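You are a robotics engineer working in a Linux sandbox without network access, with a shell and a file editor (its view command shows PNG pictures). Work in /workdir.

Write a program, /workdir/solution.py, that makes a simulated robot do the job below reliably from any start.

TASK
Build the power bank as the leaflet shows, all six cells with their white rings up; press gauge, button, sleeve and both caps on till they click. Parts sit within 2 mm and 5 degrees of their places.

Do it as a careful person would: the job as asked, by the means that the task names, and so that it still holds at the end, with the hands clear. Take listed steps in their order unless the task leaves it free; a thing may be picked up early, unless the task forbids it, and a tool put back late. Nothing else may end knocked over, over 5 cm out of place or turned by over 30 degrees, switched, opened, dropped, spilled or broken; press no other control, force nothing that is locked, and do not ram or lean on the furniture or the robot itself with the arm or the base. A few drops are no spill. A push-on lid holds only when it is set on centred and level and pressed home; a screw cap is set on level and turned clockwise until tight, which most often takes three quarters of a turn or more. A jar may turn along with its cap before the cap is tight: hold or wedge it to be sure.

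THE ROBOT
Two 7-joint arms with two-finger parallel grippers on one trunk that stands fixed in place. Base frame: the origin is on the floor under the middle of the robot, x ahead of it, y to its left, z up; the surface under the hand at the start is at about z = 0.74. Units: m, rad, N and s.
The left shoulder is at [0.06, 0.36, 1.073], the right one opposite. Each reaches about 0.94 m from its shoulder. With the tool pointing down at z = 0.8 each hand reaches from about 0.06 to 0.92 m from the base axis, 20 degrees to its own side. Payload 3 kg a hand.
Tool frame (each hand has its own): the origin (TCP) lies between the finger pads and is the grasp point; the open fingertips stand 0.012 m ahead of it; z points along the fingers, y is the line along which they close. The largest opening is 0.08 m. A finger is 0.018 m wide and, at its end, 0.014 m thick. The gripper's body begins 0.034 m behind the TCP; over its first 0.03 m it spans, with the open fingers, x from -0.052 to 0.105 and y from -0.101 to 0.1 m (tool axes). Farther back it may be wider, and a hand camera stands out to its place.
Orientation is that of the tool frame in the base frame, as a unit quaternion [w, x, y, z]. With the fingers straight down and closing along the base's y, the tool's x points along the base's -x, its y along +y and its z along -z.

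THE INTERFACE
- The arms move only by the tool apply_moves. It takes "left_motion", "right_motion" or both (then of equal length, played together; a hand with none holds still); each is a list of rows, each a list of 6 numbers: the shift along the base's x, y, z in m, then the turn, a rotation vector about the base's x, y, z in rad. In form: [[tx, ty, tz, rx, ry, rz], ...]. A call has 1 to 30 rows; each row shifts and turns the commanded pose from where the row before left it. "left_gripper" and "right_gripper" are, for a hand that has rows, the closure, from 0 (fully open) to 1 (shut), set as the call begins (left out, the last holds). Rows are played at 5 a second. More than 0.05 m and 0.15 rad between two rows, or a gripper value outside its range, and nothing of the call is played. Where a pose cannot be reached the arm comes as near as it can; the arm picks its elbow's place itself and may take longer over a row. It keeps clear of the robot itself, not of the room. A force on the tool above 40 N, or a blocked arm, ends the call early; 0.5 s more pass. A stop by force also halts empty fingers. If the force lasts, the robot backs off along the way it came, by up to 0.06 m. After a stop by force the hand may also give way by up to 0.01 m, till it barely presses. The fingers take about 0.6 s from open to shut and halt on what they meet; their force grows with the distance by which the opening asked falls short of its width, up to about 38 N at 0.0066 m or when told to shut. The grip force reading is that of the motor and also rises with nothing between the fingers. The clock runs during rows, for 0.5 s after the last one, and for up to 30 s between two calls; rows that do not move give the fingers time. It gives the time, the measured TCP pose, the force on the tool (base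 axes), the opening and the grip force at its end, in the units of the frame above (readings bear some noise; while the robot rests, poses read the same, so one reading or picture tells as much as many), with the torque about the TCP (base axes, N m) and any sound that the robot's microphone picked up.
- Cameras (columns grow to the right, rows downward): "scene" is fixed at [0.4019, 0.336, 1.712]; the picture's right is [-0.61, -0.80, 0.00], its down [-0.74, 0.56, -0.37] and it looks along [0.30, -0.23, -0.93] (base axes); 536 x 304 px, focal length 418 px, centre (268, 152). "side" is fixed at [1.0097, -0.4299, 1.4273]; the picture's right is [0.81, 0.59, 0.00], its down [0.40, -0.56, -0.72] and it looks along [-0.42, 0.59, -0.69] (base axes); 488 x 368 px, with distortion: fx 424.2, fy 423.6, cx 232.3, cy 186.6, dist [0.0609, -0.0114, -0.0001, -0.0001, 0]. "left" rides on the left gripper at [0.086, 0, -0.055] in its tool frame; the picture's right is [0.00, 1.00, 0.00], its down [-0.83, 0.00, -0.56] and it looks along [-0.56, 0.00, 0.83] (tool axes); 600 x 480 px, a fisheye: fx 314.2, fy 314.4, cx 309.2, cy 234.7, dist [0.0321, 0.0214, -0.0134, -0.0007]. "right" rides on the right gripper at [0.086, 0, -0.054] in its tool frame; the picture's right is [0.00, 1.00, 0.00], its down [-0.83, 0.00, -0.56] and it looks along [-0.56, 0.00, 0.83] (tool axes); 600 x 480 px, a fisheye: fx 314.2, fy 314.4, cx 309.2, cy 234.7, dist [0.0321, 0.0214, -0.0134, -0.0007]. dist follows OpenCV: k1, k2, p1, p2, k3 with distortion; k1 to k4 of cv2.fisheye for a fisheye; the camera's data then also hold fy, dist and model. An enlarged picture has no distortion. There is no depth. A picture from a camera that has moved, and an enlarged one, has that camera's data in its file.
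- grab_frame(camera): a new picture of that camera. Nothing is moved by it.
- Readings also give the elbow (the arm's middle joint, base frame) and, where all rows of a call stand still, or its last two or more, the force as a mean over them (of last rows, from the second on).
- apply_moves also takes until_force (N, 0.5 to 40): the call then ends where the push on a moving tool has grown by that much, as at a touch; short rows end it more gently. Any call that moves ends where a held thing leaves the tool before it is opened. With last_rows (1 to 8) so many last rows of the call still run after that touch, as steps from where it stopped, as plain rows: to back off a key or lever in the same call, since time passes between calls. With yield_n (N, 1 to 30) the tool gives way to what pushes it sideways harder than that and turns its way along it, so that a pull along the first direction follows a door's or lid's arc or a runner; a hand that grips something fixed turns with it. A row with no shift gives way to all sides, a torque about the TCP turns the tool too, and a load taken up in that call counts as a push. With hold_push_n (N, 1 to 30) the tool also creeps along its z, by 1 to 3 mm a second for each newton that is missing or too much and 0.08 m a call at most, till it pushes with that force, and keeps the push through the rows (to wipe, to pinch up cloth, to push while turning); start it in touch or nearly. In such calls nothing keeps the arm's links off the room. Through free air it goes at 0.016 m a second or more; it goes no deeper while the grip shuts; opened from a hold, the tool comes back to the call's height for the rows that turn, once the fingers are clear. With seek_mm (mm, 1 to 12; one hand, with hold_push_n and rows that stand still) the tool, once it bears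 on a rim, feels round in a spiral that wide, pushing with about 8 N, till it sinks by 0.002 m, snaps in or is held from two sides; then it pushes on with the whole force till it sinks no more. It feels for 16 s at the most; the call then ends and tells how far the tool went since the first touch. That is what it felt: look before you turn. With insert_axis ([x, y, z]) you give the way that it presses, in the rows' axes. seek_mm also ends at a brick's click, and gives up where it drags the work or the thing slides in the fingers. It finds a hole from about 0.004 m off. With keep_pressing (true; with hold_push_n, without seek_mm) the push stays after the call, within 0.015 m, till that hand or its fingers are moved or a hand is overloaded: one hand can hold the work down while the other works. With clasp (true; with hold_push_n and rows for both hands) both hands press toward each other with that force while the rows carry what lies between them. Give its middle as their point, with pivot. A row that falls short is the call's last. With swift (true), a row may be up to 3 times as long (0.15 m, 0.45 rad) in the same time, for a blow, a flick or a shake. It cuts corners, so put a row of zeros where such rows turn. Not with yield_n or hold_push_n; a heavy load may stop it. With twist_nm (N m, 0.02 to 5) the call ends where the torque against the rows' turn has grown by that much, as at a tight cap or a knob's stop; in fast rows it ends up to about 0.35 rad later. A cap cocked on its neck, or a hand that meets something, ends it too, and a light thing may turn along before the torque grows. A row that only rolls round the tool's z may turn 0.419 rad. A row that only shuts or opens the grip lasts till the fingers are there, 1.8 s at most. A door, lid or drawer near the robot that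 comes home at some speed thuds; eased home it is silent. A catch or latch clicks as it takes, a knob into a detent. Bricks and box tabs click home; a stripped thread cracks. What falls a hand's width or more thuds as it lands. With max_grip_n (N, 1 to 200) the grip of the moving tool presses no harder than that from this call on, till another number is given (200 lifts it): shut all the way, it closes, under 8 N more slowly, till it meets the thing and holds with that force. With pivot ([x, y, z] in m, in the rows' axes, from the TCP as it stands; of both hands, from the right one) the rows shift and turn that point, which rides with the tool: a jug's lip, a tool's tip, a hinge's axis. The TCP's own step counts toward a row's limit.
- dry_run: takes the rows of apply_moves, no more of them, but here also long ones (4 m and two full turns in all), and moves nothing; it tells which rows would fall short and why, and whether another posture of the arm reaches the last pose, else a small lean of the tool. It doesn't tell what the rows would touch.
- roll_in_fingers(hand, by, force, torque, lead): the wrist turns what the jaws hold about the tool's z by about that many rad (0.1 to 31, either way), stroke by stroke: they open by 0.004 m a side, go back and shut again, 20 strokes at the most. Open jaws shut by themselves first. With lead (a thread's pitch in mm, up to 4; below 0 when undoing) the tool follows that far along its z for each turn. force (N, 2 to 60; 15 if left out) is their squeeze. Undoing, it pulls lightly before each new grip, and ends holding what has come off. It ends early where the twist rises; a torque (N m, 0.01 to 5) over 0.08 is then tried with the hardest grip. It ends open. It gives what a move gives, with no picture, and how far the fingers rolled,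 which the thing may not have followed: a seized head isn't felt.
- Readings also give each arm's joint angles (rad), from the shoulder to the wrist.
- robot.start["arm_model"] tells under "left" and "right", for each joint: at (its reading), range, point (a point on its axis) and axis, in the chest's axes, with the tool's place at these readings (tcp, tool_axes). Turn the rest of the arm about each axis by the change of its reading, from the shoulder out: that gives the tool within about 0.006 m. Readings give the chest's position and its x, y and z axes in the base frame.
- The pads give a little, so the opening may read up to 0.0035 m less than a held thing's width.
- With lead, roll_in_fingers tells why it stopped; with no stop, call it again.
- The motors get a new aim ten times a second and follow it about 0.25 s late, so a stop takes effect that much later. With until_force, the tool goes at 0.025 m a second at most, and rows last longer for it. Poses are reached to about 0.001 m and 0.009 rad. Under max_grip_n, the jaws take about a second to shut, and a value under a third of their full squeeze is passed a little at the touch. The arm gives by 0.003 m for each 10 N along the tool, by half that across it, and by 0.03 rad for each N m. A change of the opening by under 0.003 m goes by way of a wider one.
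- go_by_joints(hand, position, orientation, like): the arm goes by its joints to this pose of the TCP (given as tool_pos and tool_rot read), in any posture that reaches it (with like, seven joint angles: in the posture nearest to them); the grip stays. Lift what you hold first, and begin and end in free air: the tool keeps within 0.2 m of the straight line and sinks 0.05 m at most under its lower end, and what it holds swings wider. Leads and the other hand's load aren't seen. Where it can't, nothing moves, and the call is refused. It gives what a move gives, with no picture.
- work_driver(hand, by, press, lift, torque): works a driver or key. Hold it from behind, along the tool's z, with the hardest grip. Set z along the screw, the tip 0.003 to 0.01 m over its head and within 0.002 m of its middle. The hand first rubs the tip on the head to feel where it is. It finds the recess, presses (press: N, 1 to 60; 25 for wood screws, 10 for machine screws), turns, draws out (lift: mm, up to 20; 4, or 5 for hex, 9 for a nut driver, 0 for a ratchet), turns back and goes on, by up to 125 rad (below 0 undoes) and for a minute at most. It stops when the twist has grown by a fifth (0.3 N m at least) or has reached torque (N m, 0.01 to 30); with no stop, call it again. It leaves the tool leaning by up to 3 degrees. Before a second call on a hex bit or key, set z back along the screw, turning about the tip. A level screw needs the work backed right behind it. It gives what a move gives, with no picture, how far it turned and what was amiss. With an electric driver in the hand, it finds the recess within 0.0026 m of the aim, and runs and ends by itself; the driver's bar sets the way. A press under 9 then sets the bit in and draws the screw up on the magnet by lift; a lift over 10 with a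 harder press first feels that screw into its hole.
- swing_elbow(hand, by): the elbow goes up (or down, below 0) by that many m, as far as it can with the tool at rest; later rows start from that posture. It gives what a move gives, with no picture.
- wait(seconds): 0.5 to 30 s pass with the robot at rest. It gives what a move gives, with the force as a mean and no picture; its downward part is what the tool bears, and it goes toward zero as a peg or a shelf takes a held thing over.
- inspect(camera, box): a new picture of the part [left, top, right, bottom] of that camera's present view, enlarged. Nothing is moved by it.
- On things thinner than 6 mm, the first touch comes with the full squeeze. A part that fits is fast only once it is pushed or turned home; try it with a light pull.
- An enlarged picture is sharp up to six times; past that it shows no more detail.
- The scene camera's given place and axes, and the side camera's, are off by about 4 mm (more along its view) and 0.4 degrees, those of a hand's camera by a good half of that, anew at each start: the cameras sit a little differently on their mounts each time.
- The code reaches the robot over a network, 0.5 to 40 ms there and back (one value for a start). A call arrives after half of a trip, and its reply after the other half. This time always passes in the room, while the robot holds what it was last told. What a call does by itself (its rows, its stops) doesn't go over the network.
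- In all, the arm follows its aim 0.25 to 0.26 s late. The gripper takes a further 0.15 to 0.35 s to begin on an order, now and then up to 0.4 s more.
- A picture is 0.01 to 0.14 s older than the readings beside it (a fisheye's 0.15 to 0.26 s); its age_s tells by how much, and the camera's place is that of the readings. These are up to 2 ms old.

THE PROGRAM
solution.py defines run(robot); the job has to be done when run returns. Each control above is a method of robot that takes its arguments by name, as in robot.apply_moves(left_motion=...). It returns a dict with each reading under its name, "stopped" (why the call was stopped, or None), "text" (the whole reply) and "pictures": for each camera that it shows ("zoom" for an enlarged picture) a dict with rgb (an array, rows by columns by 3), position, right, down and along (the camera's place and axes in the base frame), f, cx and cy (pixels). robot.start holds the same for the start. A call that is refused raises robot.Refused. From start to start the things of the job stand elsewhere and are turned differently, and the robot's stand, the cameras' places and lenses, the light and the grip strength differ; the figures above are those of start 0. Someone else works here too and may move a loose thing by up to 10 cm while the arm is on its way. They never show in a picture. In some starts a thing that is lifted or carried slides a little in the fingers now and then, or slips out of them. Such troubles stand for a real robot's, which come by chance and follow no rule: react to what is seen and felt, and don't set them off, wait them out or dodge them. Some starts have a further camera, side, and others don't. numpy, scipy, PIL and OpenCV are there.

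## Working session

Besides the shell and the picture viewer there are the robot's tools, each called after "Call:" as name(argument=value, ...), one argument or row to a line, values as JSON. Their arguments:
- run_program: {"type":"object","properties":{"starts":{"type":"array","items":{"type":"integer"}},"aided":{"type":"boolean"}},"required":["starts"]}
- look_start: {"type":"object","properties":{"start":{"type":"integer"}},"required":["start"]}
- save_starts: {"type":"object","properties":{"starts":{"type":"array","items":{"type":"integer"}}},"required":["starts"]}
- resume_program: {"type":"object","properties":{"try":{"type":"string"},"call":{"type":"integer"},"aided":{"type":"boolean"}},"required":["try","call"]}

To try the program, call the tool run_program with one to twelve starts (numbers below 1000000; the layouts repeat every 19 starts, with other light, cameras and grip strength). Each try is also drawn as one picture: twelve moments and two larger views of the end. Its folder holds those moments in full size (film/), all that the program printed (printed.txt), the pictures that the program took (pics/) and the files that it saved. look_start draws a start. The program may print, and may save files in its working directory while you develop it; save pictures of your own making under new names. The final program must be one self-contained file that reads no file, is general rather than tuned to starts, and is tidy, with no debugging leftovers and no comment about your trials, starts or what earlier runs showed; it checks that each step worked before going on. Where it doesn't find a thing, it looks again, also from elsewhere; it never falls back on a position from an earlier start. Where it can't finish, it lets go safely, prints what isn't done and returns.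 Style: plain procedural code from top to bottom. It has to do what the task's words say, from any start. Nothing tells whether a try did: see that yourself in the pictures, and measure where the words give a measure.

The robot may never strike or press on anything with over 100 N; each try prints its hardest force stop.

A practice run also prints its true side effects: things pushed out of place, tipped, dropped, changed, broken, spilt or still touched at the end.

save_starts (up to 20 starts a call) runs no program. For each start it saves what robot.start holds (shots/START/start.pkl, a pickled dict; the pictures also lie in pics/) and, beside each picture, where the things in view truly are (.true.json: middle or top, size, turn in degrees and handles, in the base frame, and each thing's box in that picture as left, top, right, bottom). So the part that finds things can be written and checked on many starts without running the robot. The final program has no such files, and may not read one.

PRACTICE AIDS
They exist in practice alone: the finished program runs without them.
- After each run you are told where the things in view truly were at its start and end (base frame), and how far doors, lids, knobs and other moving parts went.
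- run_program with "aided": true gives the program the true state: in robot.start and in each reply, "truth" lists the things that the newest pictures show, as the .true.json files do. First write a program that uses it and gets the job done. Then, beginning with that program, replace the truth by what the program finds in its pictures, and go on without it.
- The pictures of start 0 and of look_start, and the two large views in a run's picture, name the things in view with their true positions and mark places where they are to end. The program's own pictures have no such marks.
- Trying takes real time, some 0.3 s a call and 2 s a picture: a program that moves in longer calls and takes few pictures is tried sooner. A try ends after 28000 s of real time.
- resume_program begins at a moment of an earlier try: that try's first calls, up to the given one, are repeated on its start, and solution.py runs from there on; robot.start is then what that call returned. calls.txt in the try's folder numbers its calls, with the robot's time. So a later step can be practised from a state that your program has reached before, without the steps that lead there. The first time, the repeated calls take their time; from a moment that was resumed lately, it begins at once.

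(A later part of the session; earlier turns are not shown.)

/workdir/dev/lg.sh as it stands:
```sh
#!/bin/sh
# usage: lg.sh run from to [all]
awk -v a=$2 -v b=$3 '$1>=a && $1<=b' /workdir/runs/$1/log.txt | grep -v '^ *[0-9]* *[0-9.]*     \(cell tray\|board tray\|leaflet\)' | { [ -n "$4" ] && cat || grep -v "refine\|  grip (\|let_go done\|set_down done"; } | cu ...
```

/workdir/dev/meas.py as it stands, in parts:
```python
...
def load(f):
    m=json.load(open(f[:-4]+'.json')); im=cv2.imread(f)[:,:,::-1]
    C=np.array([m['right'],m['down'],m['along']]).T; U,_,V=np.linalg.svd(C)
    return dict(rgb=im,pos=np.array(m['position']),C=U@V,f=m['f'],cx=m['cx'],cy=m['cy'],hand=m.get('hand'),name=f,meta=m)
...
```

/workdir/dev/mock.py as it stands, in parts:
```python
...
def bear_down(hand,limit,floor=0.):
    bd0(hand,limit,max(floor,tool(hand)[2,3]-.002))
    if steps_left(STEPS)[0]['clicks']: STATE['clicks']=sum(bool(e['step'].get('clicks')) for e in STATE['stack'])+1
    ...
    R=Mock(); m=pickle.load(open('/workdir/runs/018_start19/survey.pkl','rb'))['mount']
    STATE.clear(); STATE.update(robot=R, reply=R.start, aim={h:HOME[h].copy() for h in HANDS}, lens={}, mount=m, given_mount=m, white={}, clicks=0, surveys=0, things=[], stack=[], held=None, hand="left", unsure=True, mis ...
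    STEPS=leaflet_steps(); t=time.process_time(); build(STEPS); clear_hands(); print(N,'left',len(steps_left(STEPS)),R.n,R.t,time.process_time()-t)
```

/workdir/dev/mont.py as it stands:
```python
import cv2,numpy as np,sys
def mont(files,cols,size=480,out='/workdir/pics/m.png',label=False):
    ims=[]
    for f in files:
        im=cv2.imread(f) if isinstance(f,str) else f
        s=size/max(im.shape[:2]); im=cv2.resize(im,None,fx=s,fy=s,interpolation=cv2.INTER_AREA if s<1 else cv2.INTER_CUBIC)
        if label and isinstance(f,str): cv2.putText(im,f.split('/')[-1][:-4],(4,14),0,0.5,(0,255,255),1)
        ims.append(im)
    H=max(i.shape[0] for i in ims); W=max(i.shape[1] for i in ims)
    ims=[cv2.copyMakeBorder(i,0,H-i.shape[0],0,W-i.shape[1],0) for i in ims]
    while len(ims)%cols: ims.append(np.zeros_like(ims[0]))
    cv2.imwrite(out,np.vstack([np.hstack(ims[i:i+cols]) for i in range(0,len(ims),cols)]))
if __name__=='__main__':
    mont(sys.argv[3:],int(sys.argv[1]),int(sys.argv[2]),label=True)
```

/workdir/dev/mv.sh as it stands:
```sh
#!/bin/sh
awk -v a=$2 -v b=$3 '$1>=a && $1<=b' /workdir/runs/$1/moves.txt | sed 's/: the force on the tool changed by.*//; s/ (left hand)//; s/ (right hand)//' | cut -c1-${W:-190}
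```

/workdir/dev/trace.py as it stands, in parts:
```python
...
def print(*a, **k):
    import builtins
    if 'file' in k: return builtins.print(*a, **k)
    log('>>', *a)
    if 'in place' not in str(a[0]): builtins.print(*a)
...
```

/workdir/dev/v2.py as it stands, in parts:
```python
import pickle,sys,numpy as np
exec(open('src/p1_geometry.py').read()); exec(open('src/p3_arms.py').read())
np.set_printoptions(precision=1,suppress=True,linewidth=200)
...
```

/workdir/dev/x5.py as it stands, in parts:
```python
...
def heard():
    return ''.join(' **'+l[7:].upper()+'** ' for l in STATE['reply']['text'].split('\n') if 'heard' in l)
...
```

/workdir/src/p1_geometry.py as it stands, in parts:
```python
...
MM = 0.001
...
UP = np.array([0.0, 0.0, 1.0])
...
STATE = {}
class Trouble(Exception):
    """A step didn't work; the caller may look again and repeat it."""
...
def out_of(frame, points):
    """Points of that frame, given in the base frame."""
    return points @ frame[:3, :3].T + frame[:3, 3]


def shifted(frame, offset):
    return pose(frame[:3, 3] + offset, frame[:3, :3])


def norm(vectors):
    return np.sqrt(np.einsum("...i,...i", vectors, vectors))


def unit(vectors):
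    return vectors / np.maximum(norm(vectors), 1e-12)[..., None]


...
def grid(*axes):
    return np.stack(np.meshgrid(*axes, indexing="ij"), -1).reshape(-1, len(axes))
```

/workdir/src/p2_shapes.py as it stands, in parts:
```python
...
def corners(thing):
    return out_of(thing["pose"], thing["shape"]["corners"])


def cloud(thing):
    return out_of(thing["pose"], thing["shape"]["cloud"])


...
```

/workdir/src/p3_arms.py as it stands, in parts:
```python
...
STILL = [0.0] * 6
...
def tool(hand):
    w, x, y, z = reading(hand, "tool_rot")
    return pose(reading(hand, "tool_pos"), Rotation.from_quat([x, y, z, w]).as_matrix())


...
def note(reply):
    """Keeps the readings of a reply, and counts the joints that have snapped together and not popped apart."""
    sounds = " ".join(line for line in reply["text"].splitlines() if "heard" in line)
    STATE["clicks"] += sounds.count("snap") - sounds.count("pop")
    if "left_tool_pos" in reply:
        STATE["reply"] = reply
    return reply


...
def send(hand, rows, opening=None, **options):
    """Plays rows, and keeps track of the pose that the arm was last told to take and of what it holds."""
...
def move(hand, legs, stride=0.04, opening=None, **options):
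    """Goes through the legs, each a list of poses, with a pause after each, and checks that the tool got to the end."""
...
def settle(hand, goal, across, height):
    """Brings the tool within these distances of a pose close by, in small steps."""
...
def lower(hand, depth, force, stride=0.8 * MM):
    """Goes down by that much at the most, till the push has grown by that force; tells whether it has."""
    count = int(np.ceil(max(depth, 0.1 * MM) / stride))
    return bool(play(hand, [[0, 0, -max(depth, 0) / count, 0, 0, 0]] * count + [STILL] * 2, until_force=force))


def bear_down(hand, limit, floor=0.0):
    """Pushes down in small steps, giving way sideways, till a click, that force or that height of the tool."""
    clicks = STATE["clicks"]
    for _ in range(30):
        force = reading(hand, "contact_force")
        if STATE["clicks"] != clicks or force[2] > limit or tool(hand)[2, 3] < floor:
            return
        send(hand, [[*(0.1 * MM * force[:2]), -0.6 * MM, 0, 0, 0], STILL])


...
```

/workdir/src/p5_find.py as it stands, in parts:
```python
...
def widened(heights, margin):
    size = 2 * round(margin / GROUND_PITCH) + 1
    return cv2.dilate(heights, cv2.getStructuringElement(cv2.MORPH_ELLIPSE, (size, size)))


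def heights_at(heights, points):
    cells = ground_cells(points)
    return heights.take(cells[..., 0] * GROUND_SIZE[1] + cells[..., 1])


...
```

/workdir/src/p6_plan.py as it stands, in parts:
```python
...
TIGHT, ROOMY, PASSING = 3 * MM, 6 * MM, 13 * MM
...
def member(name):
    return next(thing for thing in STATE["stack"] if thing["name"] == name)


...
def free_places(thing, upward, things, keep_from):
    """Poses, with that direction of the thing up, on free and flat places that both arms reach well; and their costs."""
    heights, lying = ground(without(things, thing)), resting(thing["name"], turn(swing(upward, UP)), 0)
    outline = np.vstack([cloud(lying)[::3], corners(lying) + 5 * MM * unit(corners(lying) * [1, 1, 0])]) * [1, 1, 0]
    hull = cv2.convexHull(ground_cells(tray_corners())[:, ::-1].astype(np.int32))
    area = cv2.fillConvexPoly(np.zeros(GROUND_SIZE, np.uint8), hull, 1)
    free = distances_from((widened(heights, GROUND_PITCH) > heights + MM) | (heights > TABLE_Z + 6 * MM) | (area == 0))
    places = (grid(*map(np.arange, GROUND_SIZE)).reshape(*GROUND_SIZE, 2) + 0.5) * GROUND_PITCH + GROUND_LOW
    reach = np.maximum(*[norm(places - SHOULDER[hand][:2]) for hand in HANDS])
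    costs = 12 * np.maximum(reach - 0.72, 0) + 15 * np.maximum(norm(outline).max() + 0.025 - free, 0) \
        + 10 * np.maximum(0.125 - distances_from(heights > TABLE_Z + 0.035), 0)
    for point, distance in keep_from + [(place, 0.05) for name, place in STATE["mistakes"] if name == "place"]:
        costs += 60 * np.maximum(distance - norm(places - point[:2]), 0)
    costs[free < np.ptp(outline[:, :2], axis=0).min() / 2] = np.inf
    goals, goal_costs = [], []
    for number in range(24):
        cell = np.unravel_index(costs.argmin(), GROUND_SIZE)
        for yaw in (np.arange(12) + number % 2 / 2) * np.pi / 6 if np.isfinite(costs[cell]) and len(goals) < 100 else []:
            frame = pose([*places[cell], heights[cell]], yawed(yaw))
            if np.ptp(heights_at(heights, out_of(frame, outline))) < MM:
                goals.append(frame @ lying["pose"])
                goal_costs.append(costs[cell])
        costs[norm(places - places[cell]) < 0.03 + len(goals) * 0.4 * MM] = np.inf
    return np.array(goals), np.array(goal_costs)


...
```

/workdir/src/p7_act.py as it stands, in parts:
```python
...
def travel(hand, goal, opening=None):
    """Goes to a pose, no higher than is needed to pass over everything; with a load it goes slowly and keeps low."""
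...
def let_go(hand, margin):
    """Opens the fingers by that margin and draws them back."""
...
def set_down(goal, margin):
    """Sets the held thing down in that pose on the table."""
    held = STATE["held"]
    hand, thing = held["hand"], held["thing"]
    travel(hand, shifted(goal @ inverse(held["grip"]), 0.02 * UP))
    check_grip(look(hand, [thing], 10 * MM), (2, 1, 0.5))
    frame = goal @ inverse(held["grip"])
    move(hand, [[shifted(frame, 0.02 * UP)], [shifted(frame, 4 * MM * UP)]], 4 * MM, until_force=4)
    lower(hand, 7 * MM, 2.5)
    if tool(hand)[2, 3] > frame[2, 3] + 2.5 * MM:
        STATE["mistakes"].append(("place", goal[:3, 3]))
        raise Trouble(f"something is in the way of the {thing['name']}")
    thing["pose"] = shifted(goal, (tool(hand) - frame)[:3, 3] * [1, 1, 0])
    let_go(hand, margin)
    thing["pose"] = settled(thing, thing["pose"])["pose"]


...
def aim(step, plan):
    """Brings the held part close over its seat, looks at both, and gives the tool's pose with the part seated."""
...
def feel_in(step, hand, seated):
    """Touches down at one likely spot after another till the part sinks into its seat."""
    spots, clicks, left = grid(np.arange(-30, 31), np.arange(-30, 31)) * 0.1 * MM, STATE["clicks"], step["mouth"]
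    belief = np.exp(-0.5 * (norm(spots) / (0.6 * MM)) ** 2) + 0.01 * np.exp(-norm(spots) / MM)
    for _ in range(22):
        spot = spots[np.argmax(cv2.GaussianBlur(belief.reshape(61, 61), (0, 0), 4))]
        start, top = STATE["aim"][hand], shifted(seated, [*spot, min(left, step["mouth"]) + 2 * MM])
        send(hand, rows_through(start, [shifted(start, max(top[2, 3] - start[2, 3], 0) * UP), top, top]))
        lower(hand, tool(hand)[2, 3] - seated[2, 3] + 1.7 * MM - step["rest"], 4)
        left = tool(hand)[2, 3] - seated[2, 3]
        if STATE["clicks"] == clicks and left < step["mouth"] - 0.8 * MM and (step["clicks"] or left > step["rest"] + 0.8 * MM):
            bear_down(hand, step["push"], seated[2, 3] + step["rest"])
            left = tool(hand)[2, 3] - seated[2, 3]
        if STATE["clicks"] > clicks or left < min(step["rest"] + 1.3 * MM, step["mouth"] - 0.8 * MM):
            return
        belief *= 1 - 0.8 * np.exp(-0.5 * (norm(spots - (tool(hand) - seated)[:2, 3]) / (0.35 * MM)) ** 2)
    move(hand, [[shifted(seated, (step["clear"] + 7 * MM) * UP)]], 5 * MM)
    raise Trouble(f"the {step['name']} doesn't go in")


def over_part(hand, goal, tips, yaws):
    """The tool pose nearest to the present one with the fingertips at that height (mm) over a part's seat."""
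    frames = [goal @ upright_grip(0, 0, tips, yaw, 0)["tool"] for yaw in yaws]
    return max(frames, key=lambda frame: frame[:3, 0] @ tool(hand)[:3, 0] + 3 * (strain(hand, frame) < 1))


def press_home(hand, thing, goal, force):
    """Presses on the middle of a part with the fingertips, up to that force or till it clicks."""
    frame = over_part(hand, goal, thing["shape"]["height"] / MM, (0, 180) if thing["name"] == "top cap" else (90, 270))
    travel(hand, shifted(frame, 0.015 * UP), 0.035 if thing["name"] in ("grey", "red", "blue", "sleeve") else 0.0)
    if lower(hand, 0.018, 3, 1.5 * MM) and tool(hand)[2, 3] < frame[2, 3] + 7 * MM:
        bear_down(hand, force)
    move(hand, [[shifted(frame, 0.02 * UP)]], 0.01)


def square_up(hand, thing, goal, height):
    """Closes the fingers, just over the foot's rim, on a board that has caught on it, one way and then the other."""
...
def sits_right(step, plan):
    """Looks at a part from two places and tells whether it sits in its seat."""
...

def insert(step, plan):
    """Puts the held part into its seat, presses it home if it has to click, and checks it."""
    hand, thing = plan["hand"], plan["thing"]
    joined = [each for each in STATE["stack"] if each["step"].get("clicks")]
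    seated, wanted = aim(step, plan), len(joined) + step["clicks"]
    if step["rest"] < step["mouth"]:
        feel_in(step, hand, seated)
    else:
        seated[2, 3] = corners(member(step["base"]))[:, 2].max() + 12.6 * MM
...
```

```bash
cd /workdir && cp -r src /tmp/src_before_ctx && python3 - <<'E'
import re
def sub(f,a,b,n=1):
    s=open(f).read(); assert s.count(a)>=1,(f,a); open(f,'w').write(s.replace(a,b) if n==0 else s.replace(a,b,n))
p3,p6,p7,p8='src/p3_arms.py','src/p6_plan.py','src/p7_act.py','src/p8_run.py'
sub(p3,'''    """Keeps the readings of a reply, and counts the joints that have snapped together and not popped apart."""
    sounds = " ".join(line for line in reply["text"].splitlines() if "heard" in line)
    STATE["clicks"] += sounds.count("snap") - sounds.count("pop")
''','''    """Keeps the readings of a reply, and counts how often joints have snapped together and popped apart."""
    sounds = " ".join(line for line in reply["text"].splitlines() if "heard" in line)
    STATE["snaps"] += sounds.count("snap")
    STATE["pops"] += sounds.count("pop")
''')
sub(p3,'''    """Pushes down in small steps, giving way sideways, till a click, that force or that height of the tool."""
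    clicks = STATE["clicks"]
''','''    """Pushes down in small steps, giving way sideways, till a snap, that force or that height of the tool."""
    snaps = STATE["snaps"]
''')
sub(p3,'if STATE["clicks"] != clicks or force','if STATE["snaps"] > snaps or force')
sub(p3,'clicks=0,','snaps=0, pops=0,')
sub(p7,'spots, clicks, left = grid(np.arange(-30, 31), np.arange(-30, 31)) * 0.1 * MM, STATE["clicks"], step["mouth"]','spots, snaps, left = grid(np.arange(-30, 31), np.arange(-30, 31)) * 0.1 * MM, STATE["snaps"], step["mouth"]')
sub(p7,'if STATE["clicks"] == clicks and','if STATE["snaps"] == snaps and')
sub(p7,'if STATE["clicks"] > clicks or','if STATE["snaps"] > snaps or')
sub(p7,'''    travel(hand, shifted(frame, 0.015 * UP), 0.035 if thing["name"] in ("grey", "red", "blue", "sleeve") else 0.0)
''','''    travel(hand, shifted(frame, 0.015 * UP))
    send(hand, [STILL] * 5, opening=0.035 if thing["name"] in ("grey", "red", "blue", "sleeve") else 0.0)
''')
s=open(p7).read()
s=s[:s.index('def insert(step, plan):')]+'''def open_joints():
    """How many of the joints in the stack have not snapped together, or have popped apart since."""
    return sum(bool(each["step"].get("clicks")) for each in STATE["stack"]) - STATE["snaps"] + STATE["pops"]


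def push_sleeve_down(hand, lift):
    """Grips the sleeve well below the top cap, lifts it by that much and pushes it onto the foot."""
    frame, snaps = over_part(hand, member("sleeve")["pose"], 55, (90, 270)), STATE["snaps"]
    travel(hand, shifted(frame, 0.055 * UP), 0.066)
    move(hand, [[frame]], 8 * MM, until_force=5)
    send(hand, [STILL] * 7, opening=0)
    if STATE["snaps"] == snaps:
        send(hand, [[0, 0, lift, 0, 0, 0], STILL, STILL])
        bear_down(hand, 9)
    send(hand, [STILL] * 5, opening=0.066)
    move(hand, [[shifted(frame, 0.055 * UP)]], 0.012)


def close_joints(hand):
    """Snaps the case together again where a push on its caps has popped it apart."""
    cap = member("top cap")
    for attempt in range(4):
        if open_joints() > 0:
            push_sleeve_down(hand, 3 * MM * (attempt % 2))
        if open_joints() > 0:
            press_home(hand, cap, cap["pose"], 15 + 3 * attempt)
    if open_joints() > 0:
        print("A joint of the case has not clicked.")
    STATE["snaps"] += open_joints()


def insert(step, plan):
    """Puts the held part into its seat, presses it home if it has to click, and checks it."""
    hand, thing, base = plan["hand"], plan["thing"], member(step["base"])
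    seated, snaps = aim(step, plan), STATE["snaps"]
    if step["rest"] < step["mouth"]:
        feel_in(step, hand, seated)
    else:
        seated[2, 3] = corners(base)[:, 2].max() + 12.6 * MM
        move(hand, [[shifted(seated, MM * UP)]], 3 * MM, until_force=4)
        settle(hand, seated, 0.25 * MM, 0.45 * MM)
    let_go(hand, TIGHT if thing["name"] == "cell" else ROOMY)
    for attempt in range(3):
        if attempt and step["rest"] >= step["mouth"]:
            square_up(hand, thing, base["pose"] @ plan["seat"], step["mouth"])
        elif (attempt or step["clicks"]) and STATE["snaps"] == snaps:
            press_home(hand, thing, base["pose"] @ plan["seat"], (15 if step["clicks"] else 7) + 3 * attempt)
        right, clicked = sits_right(step, plan), step["clicks"] and STATE["snaps"] > snaps
        if clicked or right and (attempt == 2 or not step["clicks"]):
            if step["clicks"] and not clicked:
                print(f"The {thing['name']} is pressed home, but no click was heard.")
            thing.update(step=step, pose=thing["pose"] if right else base["pose"] @ plan["seat"])
            STATE["stack"].append(thing)
            if thing["name"] in ("top cap", "dust cap"):
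                close_joints(hand)
            STATE["snaps"] += open_joints()
            return
    raise Trouble(f"the {thing['name']} doesn't sit right")
'''
open(p7,'w').write(s)
# free places with a margin all round
sub(p6,'''    outline = np.vstack([cloud(lying)[::3], corners(lying) + 5 * MM * unit(corners(lying) * [1, 1, 0])]) * [1, 1, 0]
''','''    outline, highs = np.vstack([cloud(lying)[::3], corners(lying)]) * [1, 1, 0], widened(heights, 4.5 * MM)
''')
sub(p6,'''            if np.ptp(heights_at(heights, out_of(frame, outline))) < MM:
''','''            if heights_at(highs, out_of(frame, outline)).max() < heights_at(heights, out_of(frame, outline)).min() + MM:
''')
sub(p6,'norm(outline).max() + 0.025 - free','norm(outline).max() + 0.03 - free')
sub(p7,'''    move(hand, [[shifted(frame, 0.02 * UP)], [shifted(frame, 4 * MM * UP)]], 4 * MM, until_force=4)
    lower(hand, 7 * MM, 2.5)
''','''    move(hand, [[shifted(frame, 0.02 * UP)]], 4 * MM, until_force=4)
    if not lower(hand, 16 * MM, 4, 4 * MM):
        lower(hand, 7 * MM, 2.5)
''')
E
grep -n '"clicks"' src/*.py dev/mock.py; for r in 39 47 46 49 40 43 41; do echo == $r; grep -n 'TROUBLE\|>>' runs/024_start$r/log.txt | grep -v 'in place' | awk '{$1="";print}' | grep '>>' | cut -c1-150; done
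```

```text
src/p7_act.py:234:        if STATE["snaps"] == snaps and left < step["mouth"] - 0.8 * MM and (step["clicks"] or left > step["rest"] + 0.8 * MM):
src/p7_act.py:294:    return sum(bool(each["step"].get("clicks")) for each in STATE["stack"]) - STATE["snaps"] + STATE["pops"]
src/p7_act.py:337:        elif (attempt or step["clicks"]) and STATE["snaps"] == snaps:
src/p7_act.py:338:            press_home(hand, thing, base["pose"] @ plan["seat"], (15 if step["clicks"] else 7) + 3 * attempt)
src/p7_act.py:339:        right, clicked = sits_right(step, plan), step["clicks"] and STATE["snaps"] > snaps
src/p7_act.py:340:        if clicked or right and (attempt == 2 or not step["clicks"]):
src/p7_act.py:341:            if step["clicks"] and not clicked:
src/p8_run.py:14:            "clicks": clicks}
== 39
 196 302.1 >> Trouble with the grey: the grey doesn't go in.
 202 309.5 >> While clearing the hands: the left arm was stopped: stopped in row 7 (left hand): the force on the tool changed by as much as was asked;
 209 317.6 >> While clearing the hands: the left arm was stopped: stopped in row 7 (left hand): the force on the tool changed by as much as was asked;
 216 325.8 >> While clearing the hands: the left arm was stopped: stopped in row 7 (left hand): the force on the tool changed by as much as was asked;
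 425 633.9 >> Trouble with the cell: the cell has slid in the fingers.
 456 678.0 >> Trouble with the cell: the cell has slid in the fingers.
 527 798.4 >> Trouble with the cell: the cell has slid in the fingers.
 595 910.1 >> Trouble with the cell: the cell has slid in the fingers.
 660 1018.8 >> Trouble with the cell: the cell has slid in the fingers.
 727 1139.7 >> Trouble with the cell: the cell has slid in the fingers.
 793 1249.8 >> Trouble with the cell: the cell is not between the fingers.
 796 1256.2 >> Not done: cell, cell, cell, cell, red, yellow, blue, gauge, button, sleeve, top cap, dust cap.
== 47
 215 302.4 >> Trouble with the cell: the cell has slid in the fingers.
 301 422.8 >> Trouble with the cell: the cell has slid in the fingers.
 528 747.0 >> Trouble with the blue: the blue doesn't go in.
 613 880.5 >> Trouble with the gauge: the left arm was stopped: stopped in row 7 (left hand): the force on the tool changed by as much as was asked; t
 666 974.0 >> Trouble with the gauge: the right arm was stopped: stopped in row 7 (right hand): the force on the tool changed by as much as was asked;
 717 1063.0 >> Trouble with the gauge: the left arm was stopped: stopped in row 7 (left hand): the force on the tool changed by as much as was asked; 
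 776 1168.6 >> Trouble with the gauge: the right arm was stopped: stopped in row 7 (right hand): the force on the tool changed by as much as was asked
 835 1273.9 >> Trouble with the gauge: the left arm was stopped: stopped in row 7 (left hand): the force on the tool changed by as much as was asked; 
 971 1484.6 >> Trouble with the button: the button has slid in the fingers.
 995 1530.8 >> Trouble with the button: the left arm was stopped: stopped in row 6 (left hand): the force on the tool changed by as much as was asked;
 1630.5 >> Trouble with the button: the left arm fell short.
 1695.7 >> limit
== 46
 165 245.4 >> Trouble with the grey: the grey has slid in the fingers.
 296 438.7 >> Trouble with the cell: the cell has slid in the fingers.
 863 1211.1 >> Trouble with the top cap: the top cap doesn't sit right.
 886 1252.6 >> Trouble with the top cap: the power bank is not where it was.
 939 1319.4 >> limit
== 49
 188 266.1 >> Trouble with the grey: the grey has moved.
 246 360.9 >> Trouble with the grey: the grey has moved.
 374 554.7 >> Trouble with the cell: the cell has slid in the fingers.
 463 683.8 >> Trouble with the cell: the cell has slid in the fingers.
 559 820.4 >> Trouble with the cell: the cell has slid in the fingers.
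 736 1078.1 >> Trouble with the gauge: the gauge has slid in the fingers.
 1581.5 >> Trouble with the top cap: the top cap doesn't sit right.
 1587.8 >> limit
== 40
 263 395.4 >> Trouble with the cell: the cell has slid in the fingers.
 318 479.1 >> Trouble with the cell: the cell has slid in the fingers.
 346 522.6 >> Trouble with the cell: the cell has slid in the fingers.
 416 637.0 >> Trouble with the cell: the cell has slid in the fingers.
 516 803.2 >> Trouble with the cell: the cell has slid in the fingers.
 737 1122.4 >> Trouble with the gauge: the right arm was stopped: stopped in row 9 (right hand): the force on the tool changed by as much as was asked
 826 1268.9 >> Trouble with the gauge: the gauge has slid in the fingers.
 1680.8 >> Trouble with the dust cap: the dust cap doesn't go in.
 1702.3 >> limit
== 43
 134 240.2 >> Trouble with the green: there is no way to take the green.
 326 508.6 >> Trouble with the cell: the cell has slid in the fingers.
 383 594.3 >> Trouble with the cell: the cell has slid in the fingers.
 408 634.6 >> Trouble with the cell: the cell has slid in the fingers.
 473 744.6 >> Trouble with the cell: the cell has slid in the fingers.
 538 861.4 >> Trouble with the cell: the cell has slid in the fingers.
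 660 1053.5 >> Trouble with the cell: the cell has slid in the fingers.
 714 1133.3 >> Trouble with the cell: the cell has slid in the fingers.
 1649.1 >> limit
== 41
 304 435.7 >> Trouble with the cell: the cell has slid in the fingers.
 387 563.9 >> Trouble with the cell: the cell has slid in the fingers.
 457 670.2 >> Trouble with the cell: the left arm was stopped: stopped in row 9 (left hand): the force on the tool changed by as much as was asked; th
 533 794.3 >> Trouble with the cell: the cell has slid in the fingers.
 615 925.1 >> Trouble with the cell: the cell has slid in the fingers.
 689 1047.3 >> Trouble with the cell: the cell has slid in the fingers.
 695 1056.1 >> While clearing the hands: the right arm was stopped: stopped in row 8 (right hand): the force on the tool changed by as much as was ask
 701 1062.7 >> While clearing the hands: the right arm was stopped: stopped in row 7 (right hand): the force on the tool changed by as much as was ask
 776 1180.9 >> Trouble with the cell: the cell has slid in the fingers.
 858 1311.6 >> Trouble with the cell: the cell has slid in the fingers.
 931 1431.7 >> Trouble with the cell: the cell has slid in the fingers.
 942 1451.6 >> Not done: cell, red, yellow, blue, gauge, button, sleeve, top cap, dust cap.
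```

```bash
cd /workdir && python3 - <<'E'
def sub(f,a,b,n=1):
    s=open(f).read(); assert s.count(a)>=1,(f,a); open(f,'w').write(s.replace(a,b) if n==0 else s.replace(a,b,n))
p7='src/p7_act.py'
sub(p7,'''    """Snaps the case together again where a push on its caps has popped it apart."""
    cap = member("top cap")
    for attempt in range(4):
        if open_joints() > 0:
            push_sleeve_down(hand, 3 * MM * (attempt % 2))
        if open_joints() > 0:
            press_home(hand, cap, cap["pose"], 15 + 3 * attempt)
    if open_joints() > 0:
        print("A joint of the case has not clicked.")
    STATE["snaps"] += open_joints()
''','''    """Snaps together again what a push has popped apart; most likely that is the sleeve, else one of the last parts."""
    names = [each["name"] for each in STATE["stack"]]
    last = STATE["stack"][-2:] if "dust cap" in names else STATE["stack"][-1:]
    for attempt in range(4):
        if open_joints() > 0 and "sleeve" in names:
            push_sleeve_down(hand, 3 * MM * (attempt % 2))
        if open_joints() > 0:
            press_home(hand, last[attempt % len(last)], last[attempt % len(last)]["pose"], 15 + 3 * attempt)
    if open_joints() > 0:
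        print("A joint has popped apart and has not clicked again.")
    STATE["snaps"] += open_joints()
''')
sub(p7,'''                print(f"The {thing['name']} is pressed home, but no click was heard.")
''','''                print(f"The {thing['name']} is pressed home, but no click was heard.")
                STATE["snaps"] += 1
''')
sub(p7,'''            if thing["name"] in ("top cap", "dust cap"):
                close_joints(hand)
            STATE["snaps"] += open_joints()
            return
''','''            return close_joints(hand)
''')
E
dev/lg.sh 024_start39 95 200 all | cut -c1-170 | head -70; dev/mv.sh 024_start39 130 196 | cut -c1-150 | head -40
```

```text
  96  161.0   let_go done 
  96  161.0 set_down done 
  96  161.0 PLAN green : green left seat cost 1.2 from (783.41 304.39 756.44) yaw 90.31 tilt 1.00 to (725.37 -2.34 747.98) yaw -179.36 tilt 0.01 w 65 m 0.006 tool (783.54
 101  165.7   refine green [101] NEAR s=0.95 n=318 (784.26 303.29 753.12) yaw 90.10 tilt 0.57
 101  165.7   refine green [101] LEVEL s=0.80 n=311 (784.24 303.43 753.99) yaw 90.09 tilt 0.01
 103  169.5   refine green [101, 103] LOOSE s=0.50 n=647 (784.28 303.46 753.92) yaw 90.29 tilt 1.80
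 103  169.5   refine green [101, 103] LEVEL s=0.45 n=631 (784.28 303.46 754.00) yaw 90.08 tilt 0.01
 103  169.5 EXAMINE green (784.28 303.46 754.00) yaw 90.08 tilt 0.01 err [-0.7 -1.5 -0. ] yaw 0.1 T0 flat  0.7s
 103  169.5 PLAN green : green left seat cost 1.2 from (784.28 303.46 754.00) yaw 90.08 tilt 0.01 to (725.37 -2.34 747.98) yaw -179.36 tilt 0.01 w 65 m 0.006 tool (784.28
 107  173.8   refine green [101, 103, 107] NEAR s=0.53 n=943 (784.29 303.36 753.50) yaw 90.13 tilt 0.16
 107  173.8   refine green [101, 103, 107] LEVEL s=0.41 n=942 (784.28 303.56 753.97) yaw 90.10 tilt 0.01
 107  173.8   refine green [107] STEADY s=0.72 n=311 (784.32 303.36 753.51) yaw 90.14 tilt 0.14
 112  181.4 TAKE green (783.28 303.76 765.51) yaw 89.84 tilt 0.42 err [ 0.3 -2.2 -0.5] yaw -0.2 T0   0.5s
 115  188.3       refine green [115]  s=0.47 n=290 (773.43 0.56 866.15) yaw -178.91 tilt 0.56
 115  188.3       refine green [115] SLID s=0.47 n=291 (773.40 0.57 866.17) yaw -178.92 tilt 0.57
 115  188.3     grip (0.98 -0.02 11.73) yaw 179.70 tilt 0.47
 116  188.3     refine foot [116] LEVEL s=0.56 n=404 (728.94 -2.99 744.97) yaw -179.47 tilt 0.01
 120  193.6       refine green [120]  s=0.46 n=291 (729.29 -2.01 761.90) yaw -179.43 tilt 0.17
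 120  193.6       refine green [120] SLID s=0.47 n=291 (729.32 -2.01 761.89) yaw -179.41 tilt 0.16
 120  193.6     grip (0.82 -0.00 11.80) yaw 179.72 tilt 0.58
 120  193.6     refine foot [120] STEADY s=0.39 n=162 (726.66 -2.82 744.95) yaw -179.58 tilt 0.02
 120  193.6   AIM green (729.29 -2.01 761.90) yaw -179.43 tilt 0.17 err [ 0.3 -0.  -0.1] yaw 0.6 T0   1.0s
 124  199.5   let_go done 
 128  202.8     refine foot+green [125, 128]  s=0.50 n=1182 (726.62 -3.25 744.95) yaw -179.64 tilt 0.02
 128  202.8     refine green [125, 128] STEADY s=0.44 n=518 (726.65 -3.32 747.95) yaw -179.69 tilt 0.02
 128  202.8     refine green [125, 128] ASKEW s=0.52 n=519 (726.03 -3.28 750.20) yaw -179.69 tilt 0.15
 128  202.8   SITS_RIGHT green (726.65 -3.32 747.95) yaw -179.69 tilt 0.02 err [ 0.7 -0.3 -1.1] yaw 0.3 T0  True 0.9s
 128  202.8 INSERT green (726.65 -3.32 747.95) yaw -179.69 tilt 0.02 err [ 0.7 -0.3 -1.1] yaw 0.3 T0   2.1s
 128  202.8 >> The green is in place.
 128  202.8 ==== STEP 2 grey real 649
 128  202.8 PLAN grey : grey left seat cost 0.2 from (612.95 533.98 741.77) yaw 50.29 tilt 0.38 to (726.62 -3.26 749.85) yaw 0.36 tilt 0.02 w 44 m 0.006 tool (612.87 534.
 132  207.8   refine grey [132] NEAR s=0.79 n=609 (612.88 533.65 739.76) yaw 50.27 tilt 0.28
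 132  207.8   refine grey [132] LEVEL s=0.78 n=609 (612.82 533.69 740.00) yaw 50.27 tilt 0.00
 132  207.8 EXAMINE grey (612.82 533.69 740.00) yaw 50.27 tilt 0.00 err [-0.2 -1.3 -0.2] yaw 0.3 T0 flat  0.3s
 132  207.8 PLAN grey : grey left seat cost 0.2 from (612.82 533.69 740.00) yaw 50.27 tilt 0.00 to (726.62 -3.26 749.85) yaw 0.36 tilt 0.02 w 44 m 0.006 tool (612.82 533.
 136  210.4   refine grey [132, 136] NEAR s=0.71 n=1099 (612.90 533.71 739.79) yaw 50.25 tilt 0.32
 136  210.4   refine grey [132, 136] LEVEL s=0.69 n=1098 (612.82 533.77 739.98) yaw 50.26 tilt 0.01
 136  210.4   refine grey [136] STEADY s=0.78 n=489 (612.68 534.00 740.08) yaw 50.22 tilt 0.06
 142  219.0 TAKE grey (612.11 534.38 751.98) yaw 50.38 tilt 0.22 err [ 0.1 -0.6 -0.2] yaw 0.4 T0 flat  0.6s
 146  229.4       refine grey [146]  s=0.64 n=427 (730.32 -51.49 860.09) yaw 0.47 tilt 0.06
 146  229.4       refine grey [146] SLID s=0.64 n=427 (730.32 -51.49 860.09) yaw 0.47 tilt 0.06
 146  229.4     grip (0.33 0.00 18.76) yaw -89.91 tilt 0.08
 147  229.4     refine foot+green [147] LEVEL s=0.84 n=674 (725.72 -4.06 744.95) yaw -179.56 tilt 0.02
 151  234.8       refine grey [151]  s=0.55 n=427 (726.02 -5.85 761.98) yaw 0.48 tilt 0.07
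 151  234.8       refine grey [151] SLID s=0.55 n=427 (726.02 -5.85 761.98) yaw 0.48 tilt 0.07
 151  234.8     grip (0.29 0.01 18.78) yaw -89.91 tilt 0.08
 151  234.8     refine foot [151] STEADY s=0.25 n=128 (726.09 -4.72 744.91) yaw -179.25 tilt 0.02
 151  234.8   AIM grey (726.02 -5.85 761.98) yaw 0.48 tilt 0.07 err [-1.  -0.8 -0.2] yaw 0.5 T0 flat  1.2s
 196  302.1     TROUBLE in feel_in the grey doesn't go in
 196  302.1   feel_in done 
 196  302.1   TROUBLE in insert the grey doesn't go in
 196  302.1 INSERT grey (726.36 -4.52 761.62) yaw 0.72 tilt 0.33 err [ 0.3 -0.5  0.4] yaw -0.3 T0 flat  1.8s
 196  302.1 >> Trouble with the grey: the grey doesn't go in.
 131  207.8 l move<travel<go_over 17 (652.60 502.40 871.20) yaw -39.73 tilt 0.32 F [ 0.3  0.2 -0.1] gap 56.4/0 q0.4 
 135  210.4 l move<travel<take 7 (612.90 532.50 773.80) yaw -39.62 tilt 0.23 F [ 0.7 -0.2  0. ] gap 56.4/0 q0.4 
 137  212.8 l move<take 7 (613.80 534.40 759.20) yaw -39.62 tilt 0.23 F [-1.1 -0.5 -0.1] gap 56.4/0 q0.4 
 138  213.7 l settle<take 2 (612.60 533.40 759.20) yaw -40.13 tilt 0.26 F [0.1 0.8 0.4] gap 56.4/0 q0.4 
 139  214.6 l settle<take 2 (612.80 534.90 759.10) yaw -40.13 tilt 0.23 F [-0.2  0.8  0.5] gap 56.4/0 q0.4 
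 140  215.6 l settle<take 2 (612.50 533.70 759.10) yaw -39.62 tilt 0.23 F [0.5 0.  0.4] gap 56.4/0 q0.4 
 141  217.5 l take 5 (612.40 533.60 759.00) yaw -39.62 tilt 0.34 F [ 0.   0.3 -0.1] gap 43.5/33 q0.4 
 142  219.0 l move<take 5 (612.20 534.40 770.90) yaw -39.62 tilt 0.23 F [ 0.   0.  -0.3] gap 43.5/33 q0.4 
 143  220.3 l move<travel<go_over<aim 3 (612.70 534.10 790.90) yaw -39.62 tilt 0.23 F [-0.3  0.1 -1. ] gap 43.5/33 q0.4 
 144  226.8 l move<travel<go_over<aim 30 (719.40 6.10 789.40) yaw -84.57 tilt 0.16 F [ 0.   0.1 -0.8] gap 43.5/33 q0.3 
 145  229.4 l move<travel<go_over<aim 10 (731.20 -51.10 879.00) yaw -89.43 tilt 0.16 F [0.  0.5 0. ] gap 43.5/33 q0.4 
 148  232.3 l move<travel<aim<insert 9 (726.00 -4.70 786.80) yaw -89.43 tilt 0.16 F [-0.2  0.7  0.5] gap 43.5/33 q0.3 
 149  233.7 l move<travel<aim<insert 4 (726.60 -4.80 780.80) yaw -89.43 tilt 0.16 F [-1.2 -0.2  0.1] gap 43.5/33 q0.3 
 150  234.8 l move<aim<insert 3 (726.60 -4.80 780.80) yaw -89.43 tilt 0.16 F [-0.1 -0.3 -0.1] gap 43.5/33 q0.3 
 152  236.4 l feel_in<insert 3 (726.80 -5.00 774.90) yaw -89.43 tilt 0.16 F [ 0.2  0.2 -0.3] gap 43.5/33 q0.3 
 153  238.4 l lower<feel_in<insert 13 (726.30 -4.50 773.80) yaw -89.03 tilt 0.32 F [0.2 0.8 1.2] gap 43.5/33 q0.3 stopped in row 7
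 154  239.5 l feel_in<insert 3 (726.30 -4.60 774.80) yaw -89.03 tilt 0.16 F [-0.3  1.   0.2] gap 43.5/33 q0.3 
 155  241.1 l lower<feel_in<insert 12 (725.50 -5.50 773.90) yaw -89.03 tilt 0.16 F [0.  0.1 0.1] gap 43.5/33 q0.3 stopped in row 5
 156  242.2 l feel_in<insert 3 (726.30 -4.80 776.00) yaw -89.03 tilt 0.16 F [ 0.3  0.7 -0.3] gap 43.5/33 q0.3 
 157  244.2 l lower<feel_in<insert 14 (726.80 -4.90 773.70) yaw -89.03 tilt 0.32 F [-0.4  0.   1. ] gap 43.5/33 q0.3 stopped in row 7
 158  245.3 l feel_in<insert 3 (725.30 -4.80 775.90) yaw -89.03 tilt 0.16 F [0.2 0.5 0. ] gap 43.5/34 q0.3 
 159  247.0 l lower<feel_in<insert 14 (725.70 -4.80 774.10) yaw -89.03 tilt 0.16 F [-0.3 -0.1  0.4] gap 43.5/33 q0.3 stopped in row 6
 160  248.1 l feel_in<insert 3 (726.10 -5.70 775.90) yaw -89.03 tilt 0.16 F [ 0.3  0.1 -0.1] gap 43.5/33 q0.3 
 161  250.1 l lower<feel_in<insert 14 (727.20 -6.30 773.90) yaw -89.03 tilt 0.32 F [-0.4  0.4  1.3] gap 43.5/33 q0.3 stopped in row 7
 162  251.2 l feel_in<insert 3 (726.10 -5.40 775.50) yaw -89.03 tilt 0.16 F [-0.4 -0.3  1.4] gap 43.5/33 q0.3 
 163  253.2 l lower<feel_in<insert 13 (727.10 -5.80 773.70) yaw -89.03 tilt 0.32 F [-0.1  0.4 -0.2] gap 43.5/33 q0.3 stopped in row 7
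 164  254.3 l feel_in<insert 3 (725.90 -4.60 775.60) yaw -89.51 tilt 0.26 F [-0.6 -0.8 -0.3] gap 43.5/32 q0.3 
 165  256.0 l lower<feel_in<insert 13 (726.40 -5.20 773.90) yaw -89.60 tilt 0.11 F [-0.2  0.1  0. ] gap 43.5/33 q0.3 stopped in row 6
 166  257.1 l feel_in<insert 3 (725.10 -4.90 776.00) yaw -89.60 tilt 0.16 F [ 1.  -0.5 -0.4] gap 43.5/33 q0.3 
 167  258.8 l lower<feel_in<insert 14 (725.30 -5.20 773.90) yaw -89.60 tilt 0.11 F [-0.4 -0.6  1.1] gap 43.5/32 q0.3 stopped in row 6
 168  259.9 l feel_in<insert 3 (725.80 -5.80 776.00) yaw -89.03 tilt 0.11 F [0.3 0.3 0.3] gap 43.5/33 q0.3 
 169  261.9 l lower<feel_in<insert 14 (726.80 -5.30 773.80) yaw -89.03 tilt 0.11 F [0.4 0.7 1.4] gap 43.5/32 q0.3 stopped in row 7
 170  263.0 l feel_in<insert 3 (726.00 -4.10 775.10) yaw -89.03 tilt 0.11 F [-0.4 -0.7 -0.4] gap 43.5/33 q0.3 
 171  265.0 l lower<feel_in<insert 13 (725.60 -4.60 774.00) yaw -89.03 tilt 0.11 F [-0.4  0.   0.7] gap 43.5/33 q0.3 stopped in row 7
 172  266.1 l feel_in<insert 3 (726.30 -5.30 775.10) yaw -89.03 tilt 0.11 F [ 0.2 -0.4  0. ] gap 43.5/33 q0.3 
 173  268.1 l lower<feel_in<insert 13 (726.60 -5.10 774.10) yaw -89.03 tilt 0.11 F [0.8 0.6 1.8] gap 43.5/33 q0.3 stopped in row 8
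 174  269.3 l feel_in<insert 3 (725.60 -5.50 774.70) yaw -89.03 tilt 0.11 F [ 0.3  0.3 -0.3] gap 43.5/33 q0.3 
 175  271.1 l lower<feel_in<insert 12 (726.10 -6.00 774.10) yaw -89.03 tilt 0.11 F [ 0.5 -0.3 -0.5] gap 43.5/33 q0.3 stopped in row 6
 176  272.2 l feel_in<insert 3 (726.40 -4.40 775.80) yaw -89.03 tilt 0.11 F [-0.9 -0.6 -0.3] gap 43.5/33 q0.3 
 177  274.2 l lower<feel_in<insert 14 (726.80 -4.40 774.00) yaw -89.03 tilt 0.11 F [1.  0.5 0.5] gap 43.5/33 q0.3 stopped in row 8
```

```bash
cd /workdir && ls runs/024_start39/v | sed -n 1,60p | tr '\n' ' '; cat dev/k1.py; python3 - <<'E'
import pickle,glob
for n in (116,120,128,147,151):
    f=glob.glob('/workdir/runs/024_start39/v/%04d*.pkl'%n)
    if f:
        d=pickle.load(open(f[0],'rb'))
        print(n,[(t['name'],t['centre'],t['yaw'],t['tilt']) for t in d['truth'] if t['name'] in('case foot','green contact board','grey cell spacer')])
E
```

```text
0002_examine_foot.jpg 0002_examine_foot.pkl 0003_examine_foot.jpg 0003_examine_foot.pkl 0005_examine_foot.jpg 0005_examine_foot.pkl 0006_examine_foot.jpg 0006_examine_foot.pkl 0051_examine_foot.jpg 0051_examine_foot.pkl 0055_take_foot.jpg 0055_take_foot.pkl 0066_examine_foot.jpg 0066_examine_foot.pkl 0073_examine_foot.jpg 0073_examine_foot.pkl 0075_examine_foot.jpg 0075_examine_foot.pkl 0079_examine_cell.jpg 0079_examine_cell.pkl 0083_take_cell.jpg 0083_take_cell.pkl 0092_examine_green.jpg 0092_examine_green.pkl 0101_examine_green.jpg 0101_examine_green.pkl 0103_examine_green.jpg 0103_examine_green.pkl 0107_take_green.jpg 0107_take_green.pkl 0115_aim_green.jpg 0115_aim_green.pkl 0116_aim_green.jpg 0116_aim_green.pkl 0120_aim_green.jpg 0120_aim_green.pkl 0125_sits_right_green.jpg 0125_sits_right_green.pkl 0128_sits_right_green.jpg 0128_sits_right_green.pkl 0132_examine_grey.jpg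 0132_examine_grey.pkl 0136_take_grey.jpg 0136_take_grey.pkl 0146_aim_grey.jpg 0146_aim_grey.pkl 0147_aim_grey.jpg 0147_aim_grey.pkl 0151_aim_grey.jpg 0151_aim_grey.pkl 0201_examine_grey.jpg 0201_examine_grey.pkl 0208_examine_grey.jpg 0208_examine_grey.pkl 0215_examine_grey.jpg 0215_examine_grey.pkl 0265_examine_grey.jpg 0265_examine_grey.pkl 0269_take_grey.jpg 0269_take_grey.pkl import pickle,glob,sys,os
for run,a,b in (('022_start3',30,191),('022_start9',50,160),('024_start40',950,1100),('024_start43',985,1060),('024_start46',650,810),('024_start48',705,860),('024_start49',880,1050)):
    fs=sorted(glob.glob('runs/%s/v/*.pkl'%run)); print(run); last=None
    for f in fs:
        n=int(os.path.basename(f)[:4])
        if not a<=n<=b: continue
        d=pickle.load(open(f,'rb')); T={t['name']:t for t in d['truth']}
        s=' '.join('%s %s/%d/%s'%(k.split()[-1][:4] if k!='blue power board' else 'blue',int(round(T[k]['centre'][2]*1e3)),T[k]['tilt'],'-'.join(str(int(round(z*1e3))) for z in T[k]['foot_top_z'])) for k in ('case foot','case sleeve','top cap','blue power board','charge gauge','orange button') if k in T)
        if s!=last: print('  ',os.path.basename(f)[:22].ljust(22),s)
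        last=s
116 [('case foot', [0.727, -0.003, 0.75], -180.0, 0), ('green contact board', [0.773, 0.001, 0.867], 1.0, 1), ('grey cell spacer', [0.613, 0.535, 0.746], -130.0, 0)]
120 [('case foot', [0.727, -0.003, 0.75], -180.0, 0), ('green contact board', [0.729, -0.002, 0.763], 0.0, 0), ('grey cell spacer', [0.613, 0.535, 0.746], -130.0, 0)]
128 [('case foot', [0.727, -0.003, 0.75], -180.0, 0), ('green contact board', [0.726, -0.003, 0.75], 0.0, 0), ('grey cell spacer', [0.613, 0.535, 0.746], -130.0, 0)]
147 [('case foot', [0.727, -0.003, 0.75], -180.0, 0), ('green contact board', [0.726, -0.003, 0.75], 0.0, 0), ('grey cell spacer', [0.731, -0.05, 0.866], -180.0, 0)]
151 [('case foot', [0.727, -0.003, 0.75], -180.0, 0), ('green contact board', [0.726, -0.003, 0.75], 0.0, 0), ('grey cell spacer', [0.727, -0.005, 0.768], -180.0, 0)]
```

```bash
cd /workdir && python3 dev/mont.py 2 760 runs/024_start39/v/0151_aim_grey.jpg runs/024_start39/v/0147_aim_grey.jpg; dev/mv.sh 024_start39 178 196 | grep lower | cut -c1-100; cat src/p4_fit.py | sed -n 1,251p | grep -n "^def \|^[A-Z_]* =" 
```

```text
 179  277.4 l lower<feel_in<insert 13 (725.70 -5.20 773.90) yaw -89.03 tilt 0.11 F [-0.2  0.5  0.4] 
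 181  280.3 l lower<feel_in<insert 13 (725.70 -3.80 774.00) yaw -89.60 tilt 0.11 F [-0.5  0.1  1.1] 
 183  283.2 l lower<feel_in<insert 14 (726.00 -3.50 774.10) yaw -89.19 tilt 0.11 F [ 0.5 -0.6  0.5] 
 185  286.0 l lower<feel_in<insert 13 (726.60 -5.90 774.10) yaw -89.19 tilt 0.11 F [-0.6  0.1  0.4] 
 187  289.3 l lower<feel_in<insert 14 (726.60 -4.70 773.80) yaw -89.19 tilt 0.26 F [0.9 0.  1.4] gap
 189  292.4 l lower<feel_in<insert 13 (725.30 -4.60 773.90) yaw -89.19 tilt 0.11 F [0.3 0.4 1.1] gap
 191  294.8 l lower<feel_in<insert 13 (726.20 -5.60 773.90) yaw -89.19 tilt 0.11 F [0.2 0.5 0.6] gap
 193  298.0 l lower<feel_in<insert 14 (727.30 -4.20 774.00) yaw -89.19 tilt 0.11 F [ 0.8 -0.9 -0.1] 
 195  300.8 l lower<feel_in<insert 14 (726.10 -4.00 774.10) yaw -89.19 tilt 0.26 F [-0.8  1.1  0.9] 
3:RAY_STEPS = 0.5 - 0.5 * np.cos(np.pi * (np.arange(72) + 0.7) / 72.4)
4:EDGE_BINS = np.arange(-9, 10)
5:EDGE_KERNEL = np.exp(-0.5 * ((EDGE_BINS[2:-2, None] - np.arange(-40, 41) / 4) / 1.1) ** 2).astype(np.float32)
6:EDGE_MIX = np.array([[1 / 3, 1 / 3, 1 / 3], [1.2, -1.2, 0], [0.7, 0.7, -1.4]], np.float32).T
9:LOOSE = (10 * MM, 10 * MM, 5 * MM, 0.2, 0.2, 0.3)
10:NEAR = (4 * MM, 4 * MM, 1 * MM, 0.05, 0.05, 0.1)
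11:LEVEL = (10 * MM, 10 * MM, 0.02 * MM, 0.0005, 0.0005, 0.3)
12:STEADY = (1 * MM, 1 * MM, 0.05 * MM, 0.001, 0.001, 0.02)
13:ASKEW = (2 * MM, 2 * MM, 3 * MM, 0.1, 0.1, 0.05)
14:IN_GRIP = (0.7 * MM, 0.4 * MM, 0.3 * MM, 0.015, 0.025, 0.02)
15:SLID = (4 * MM, 0.4 * MM, 4 * MM, 0.03, 0.15, 0.03)
17:HUES = {"table": (166, 40, 0.06), "green": (178, 16, 0.24), "purple": (-70, 24, 0.11), "red": (33, 14, 0.38),
20:CHROMA = np.array([[1, -1, 0] / np.sqrt(2), [1, 1, -2] / np.sqrt(6)], np.float32).T
23:def colour_table():
36:LOOKS = colour_table()
39:def colour_codes(view, colours):
48:def camera_of(view):
52:def pixels_of(view, points):
57:def framed(view, pixels):
61:def sample(view, pixels, level=0):
72:def crossing(low, high, start, spans, reach):
80:def first_met(thing, eye, points, reach=1.0):
93:def in_sight(view, points, things):
113:def finger_marks(view):
121:def edge_marks_from(thing, eye):
132:def edge_marks(thing, view, others=(), every=1):
141:def edge_lines(frame, marks, view):
150:def edge_sides(thing, marks, view):
160:def side_match(codes, sides):
171:def edge_peaks(thing, marks, sides, view, step, centre):
193:def best_change(strengths, places, trust, rates, prior, expected, tries):
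212:def refine(group, views, radii, others=(), slack=LOOSE, axes=np.eye(3), every=1, tries=40):
238:def fit_mount(hand, views):
247:def calibrate(hand):
```

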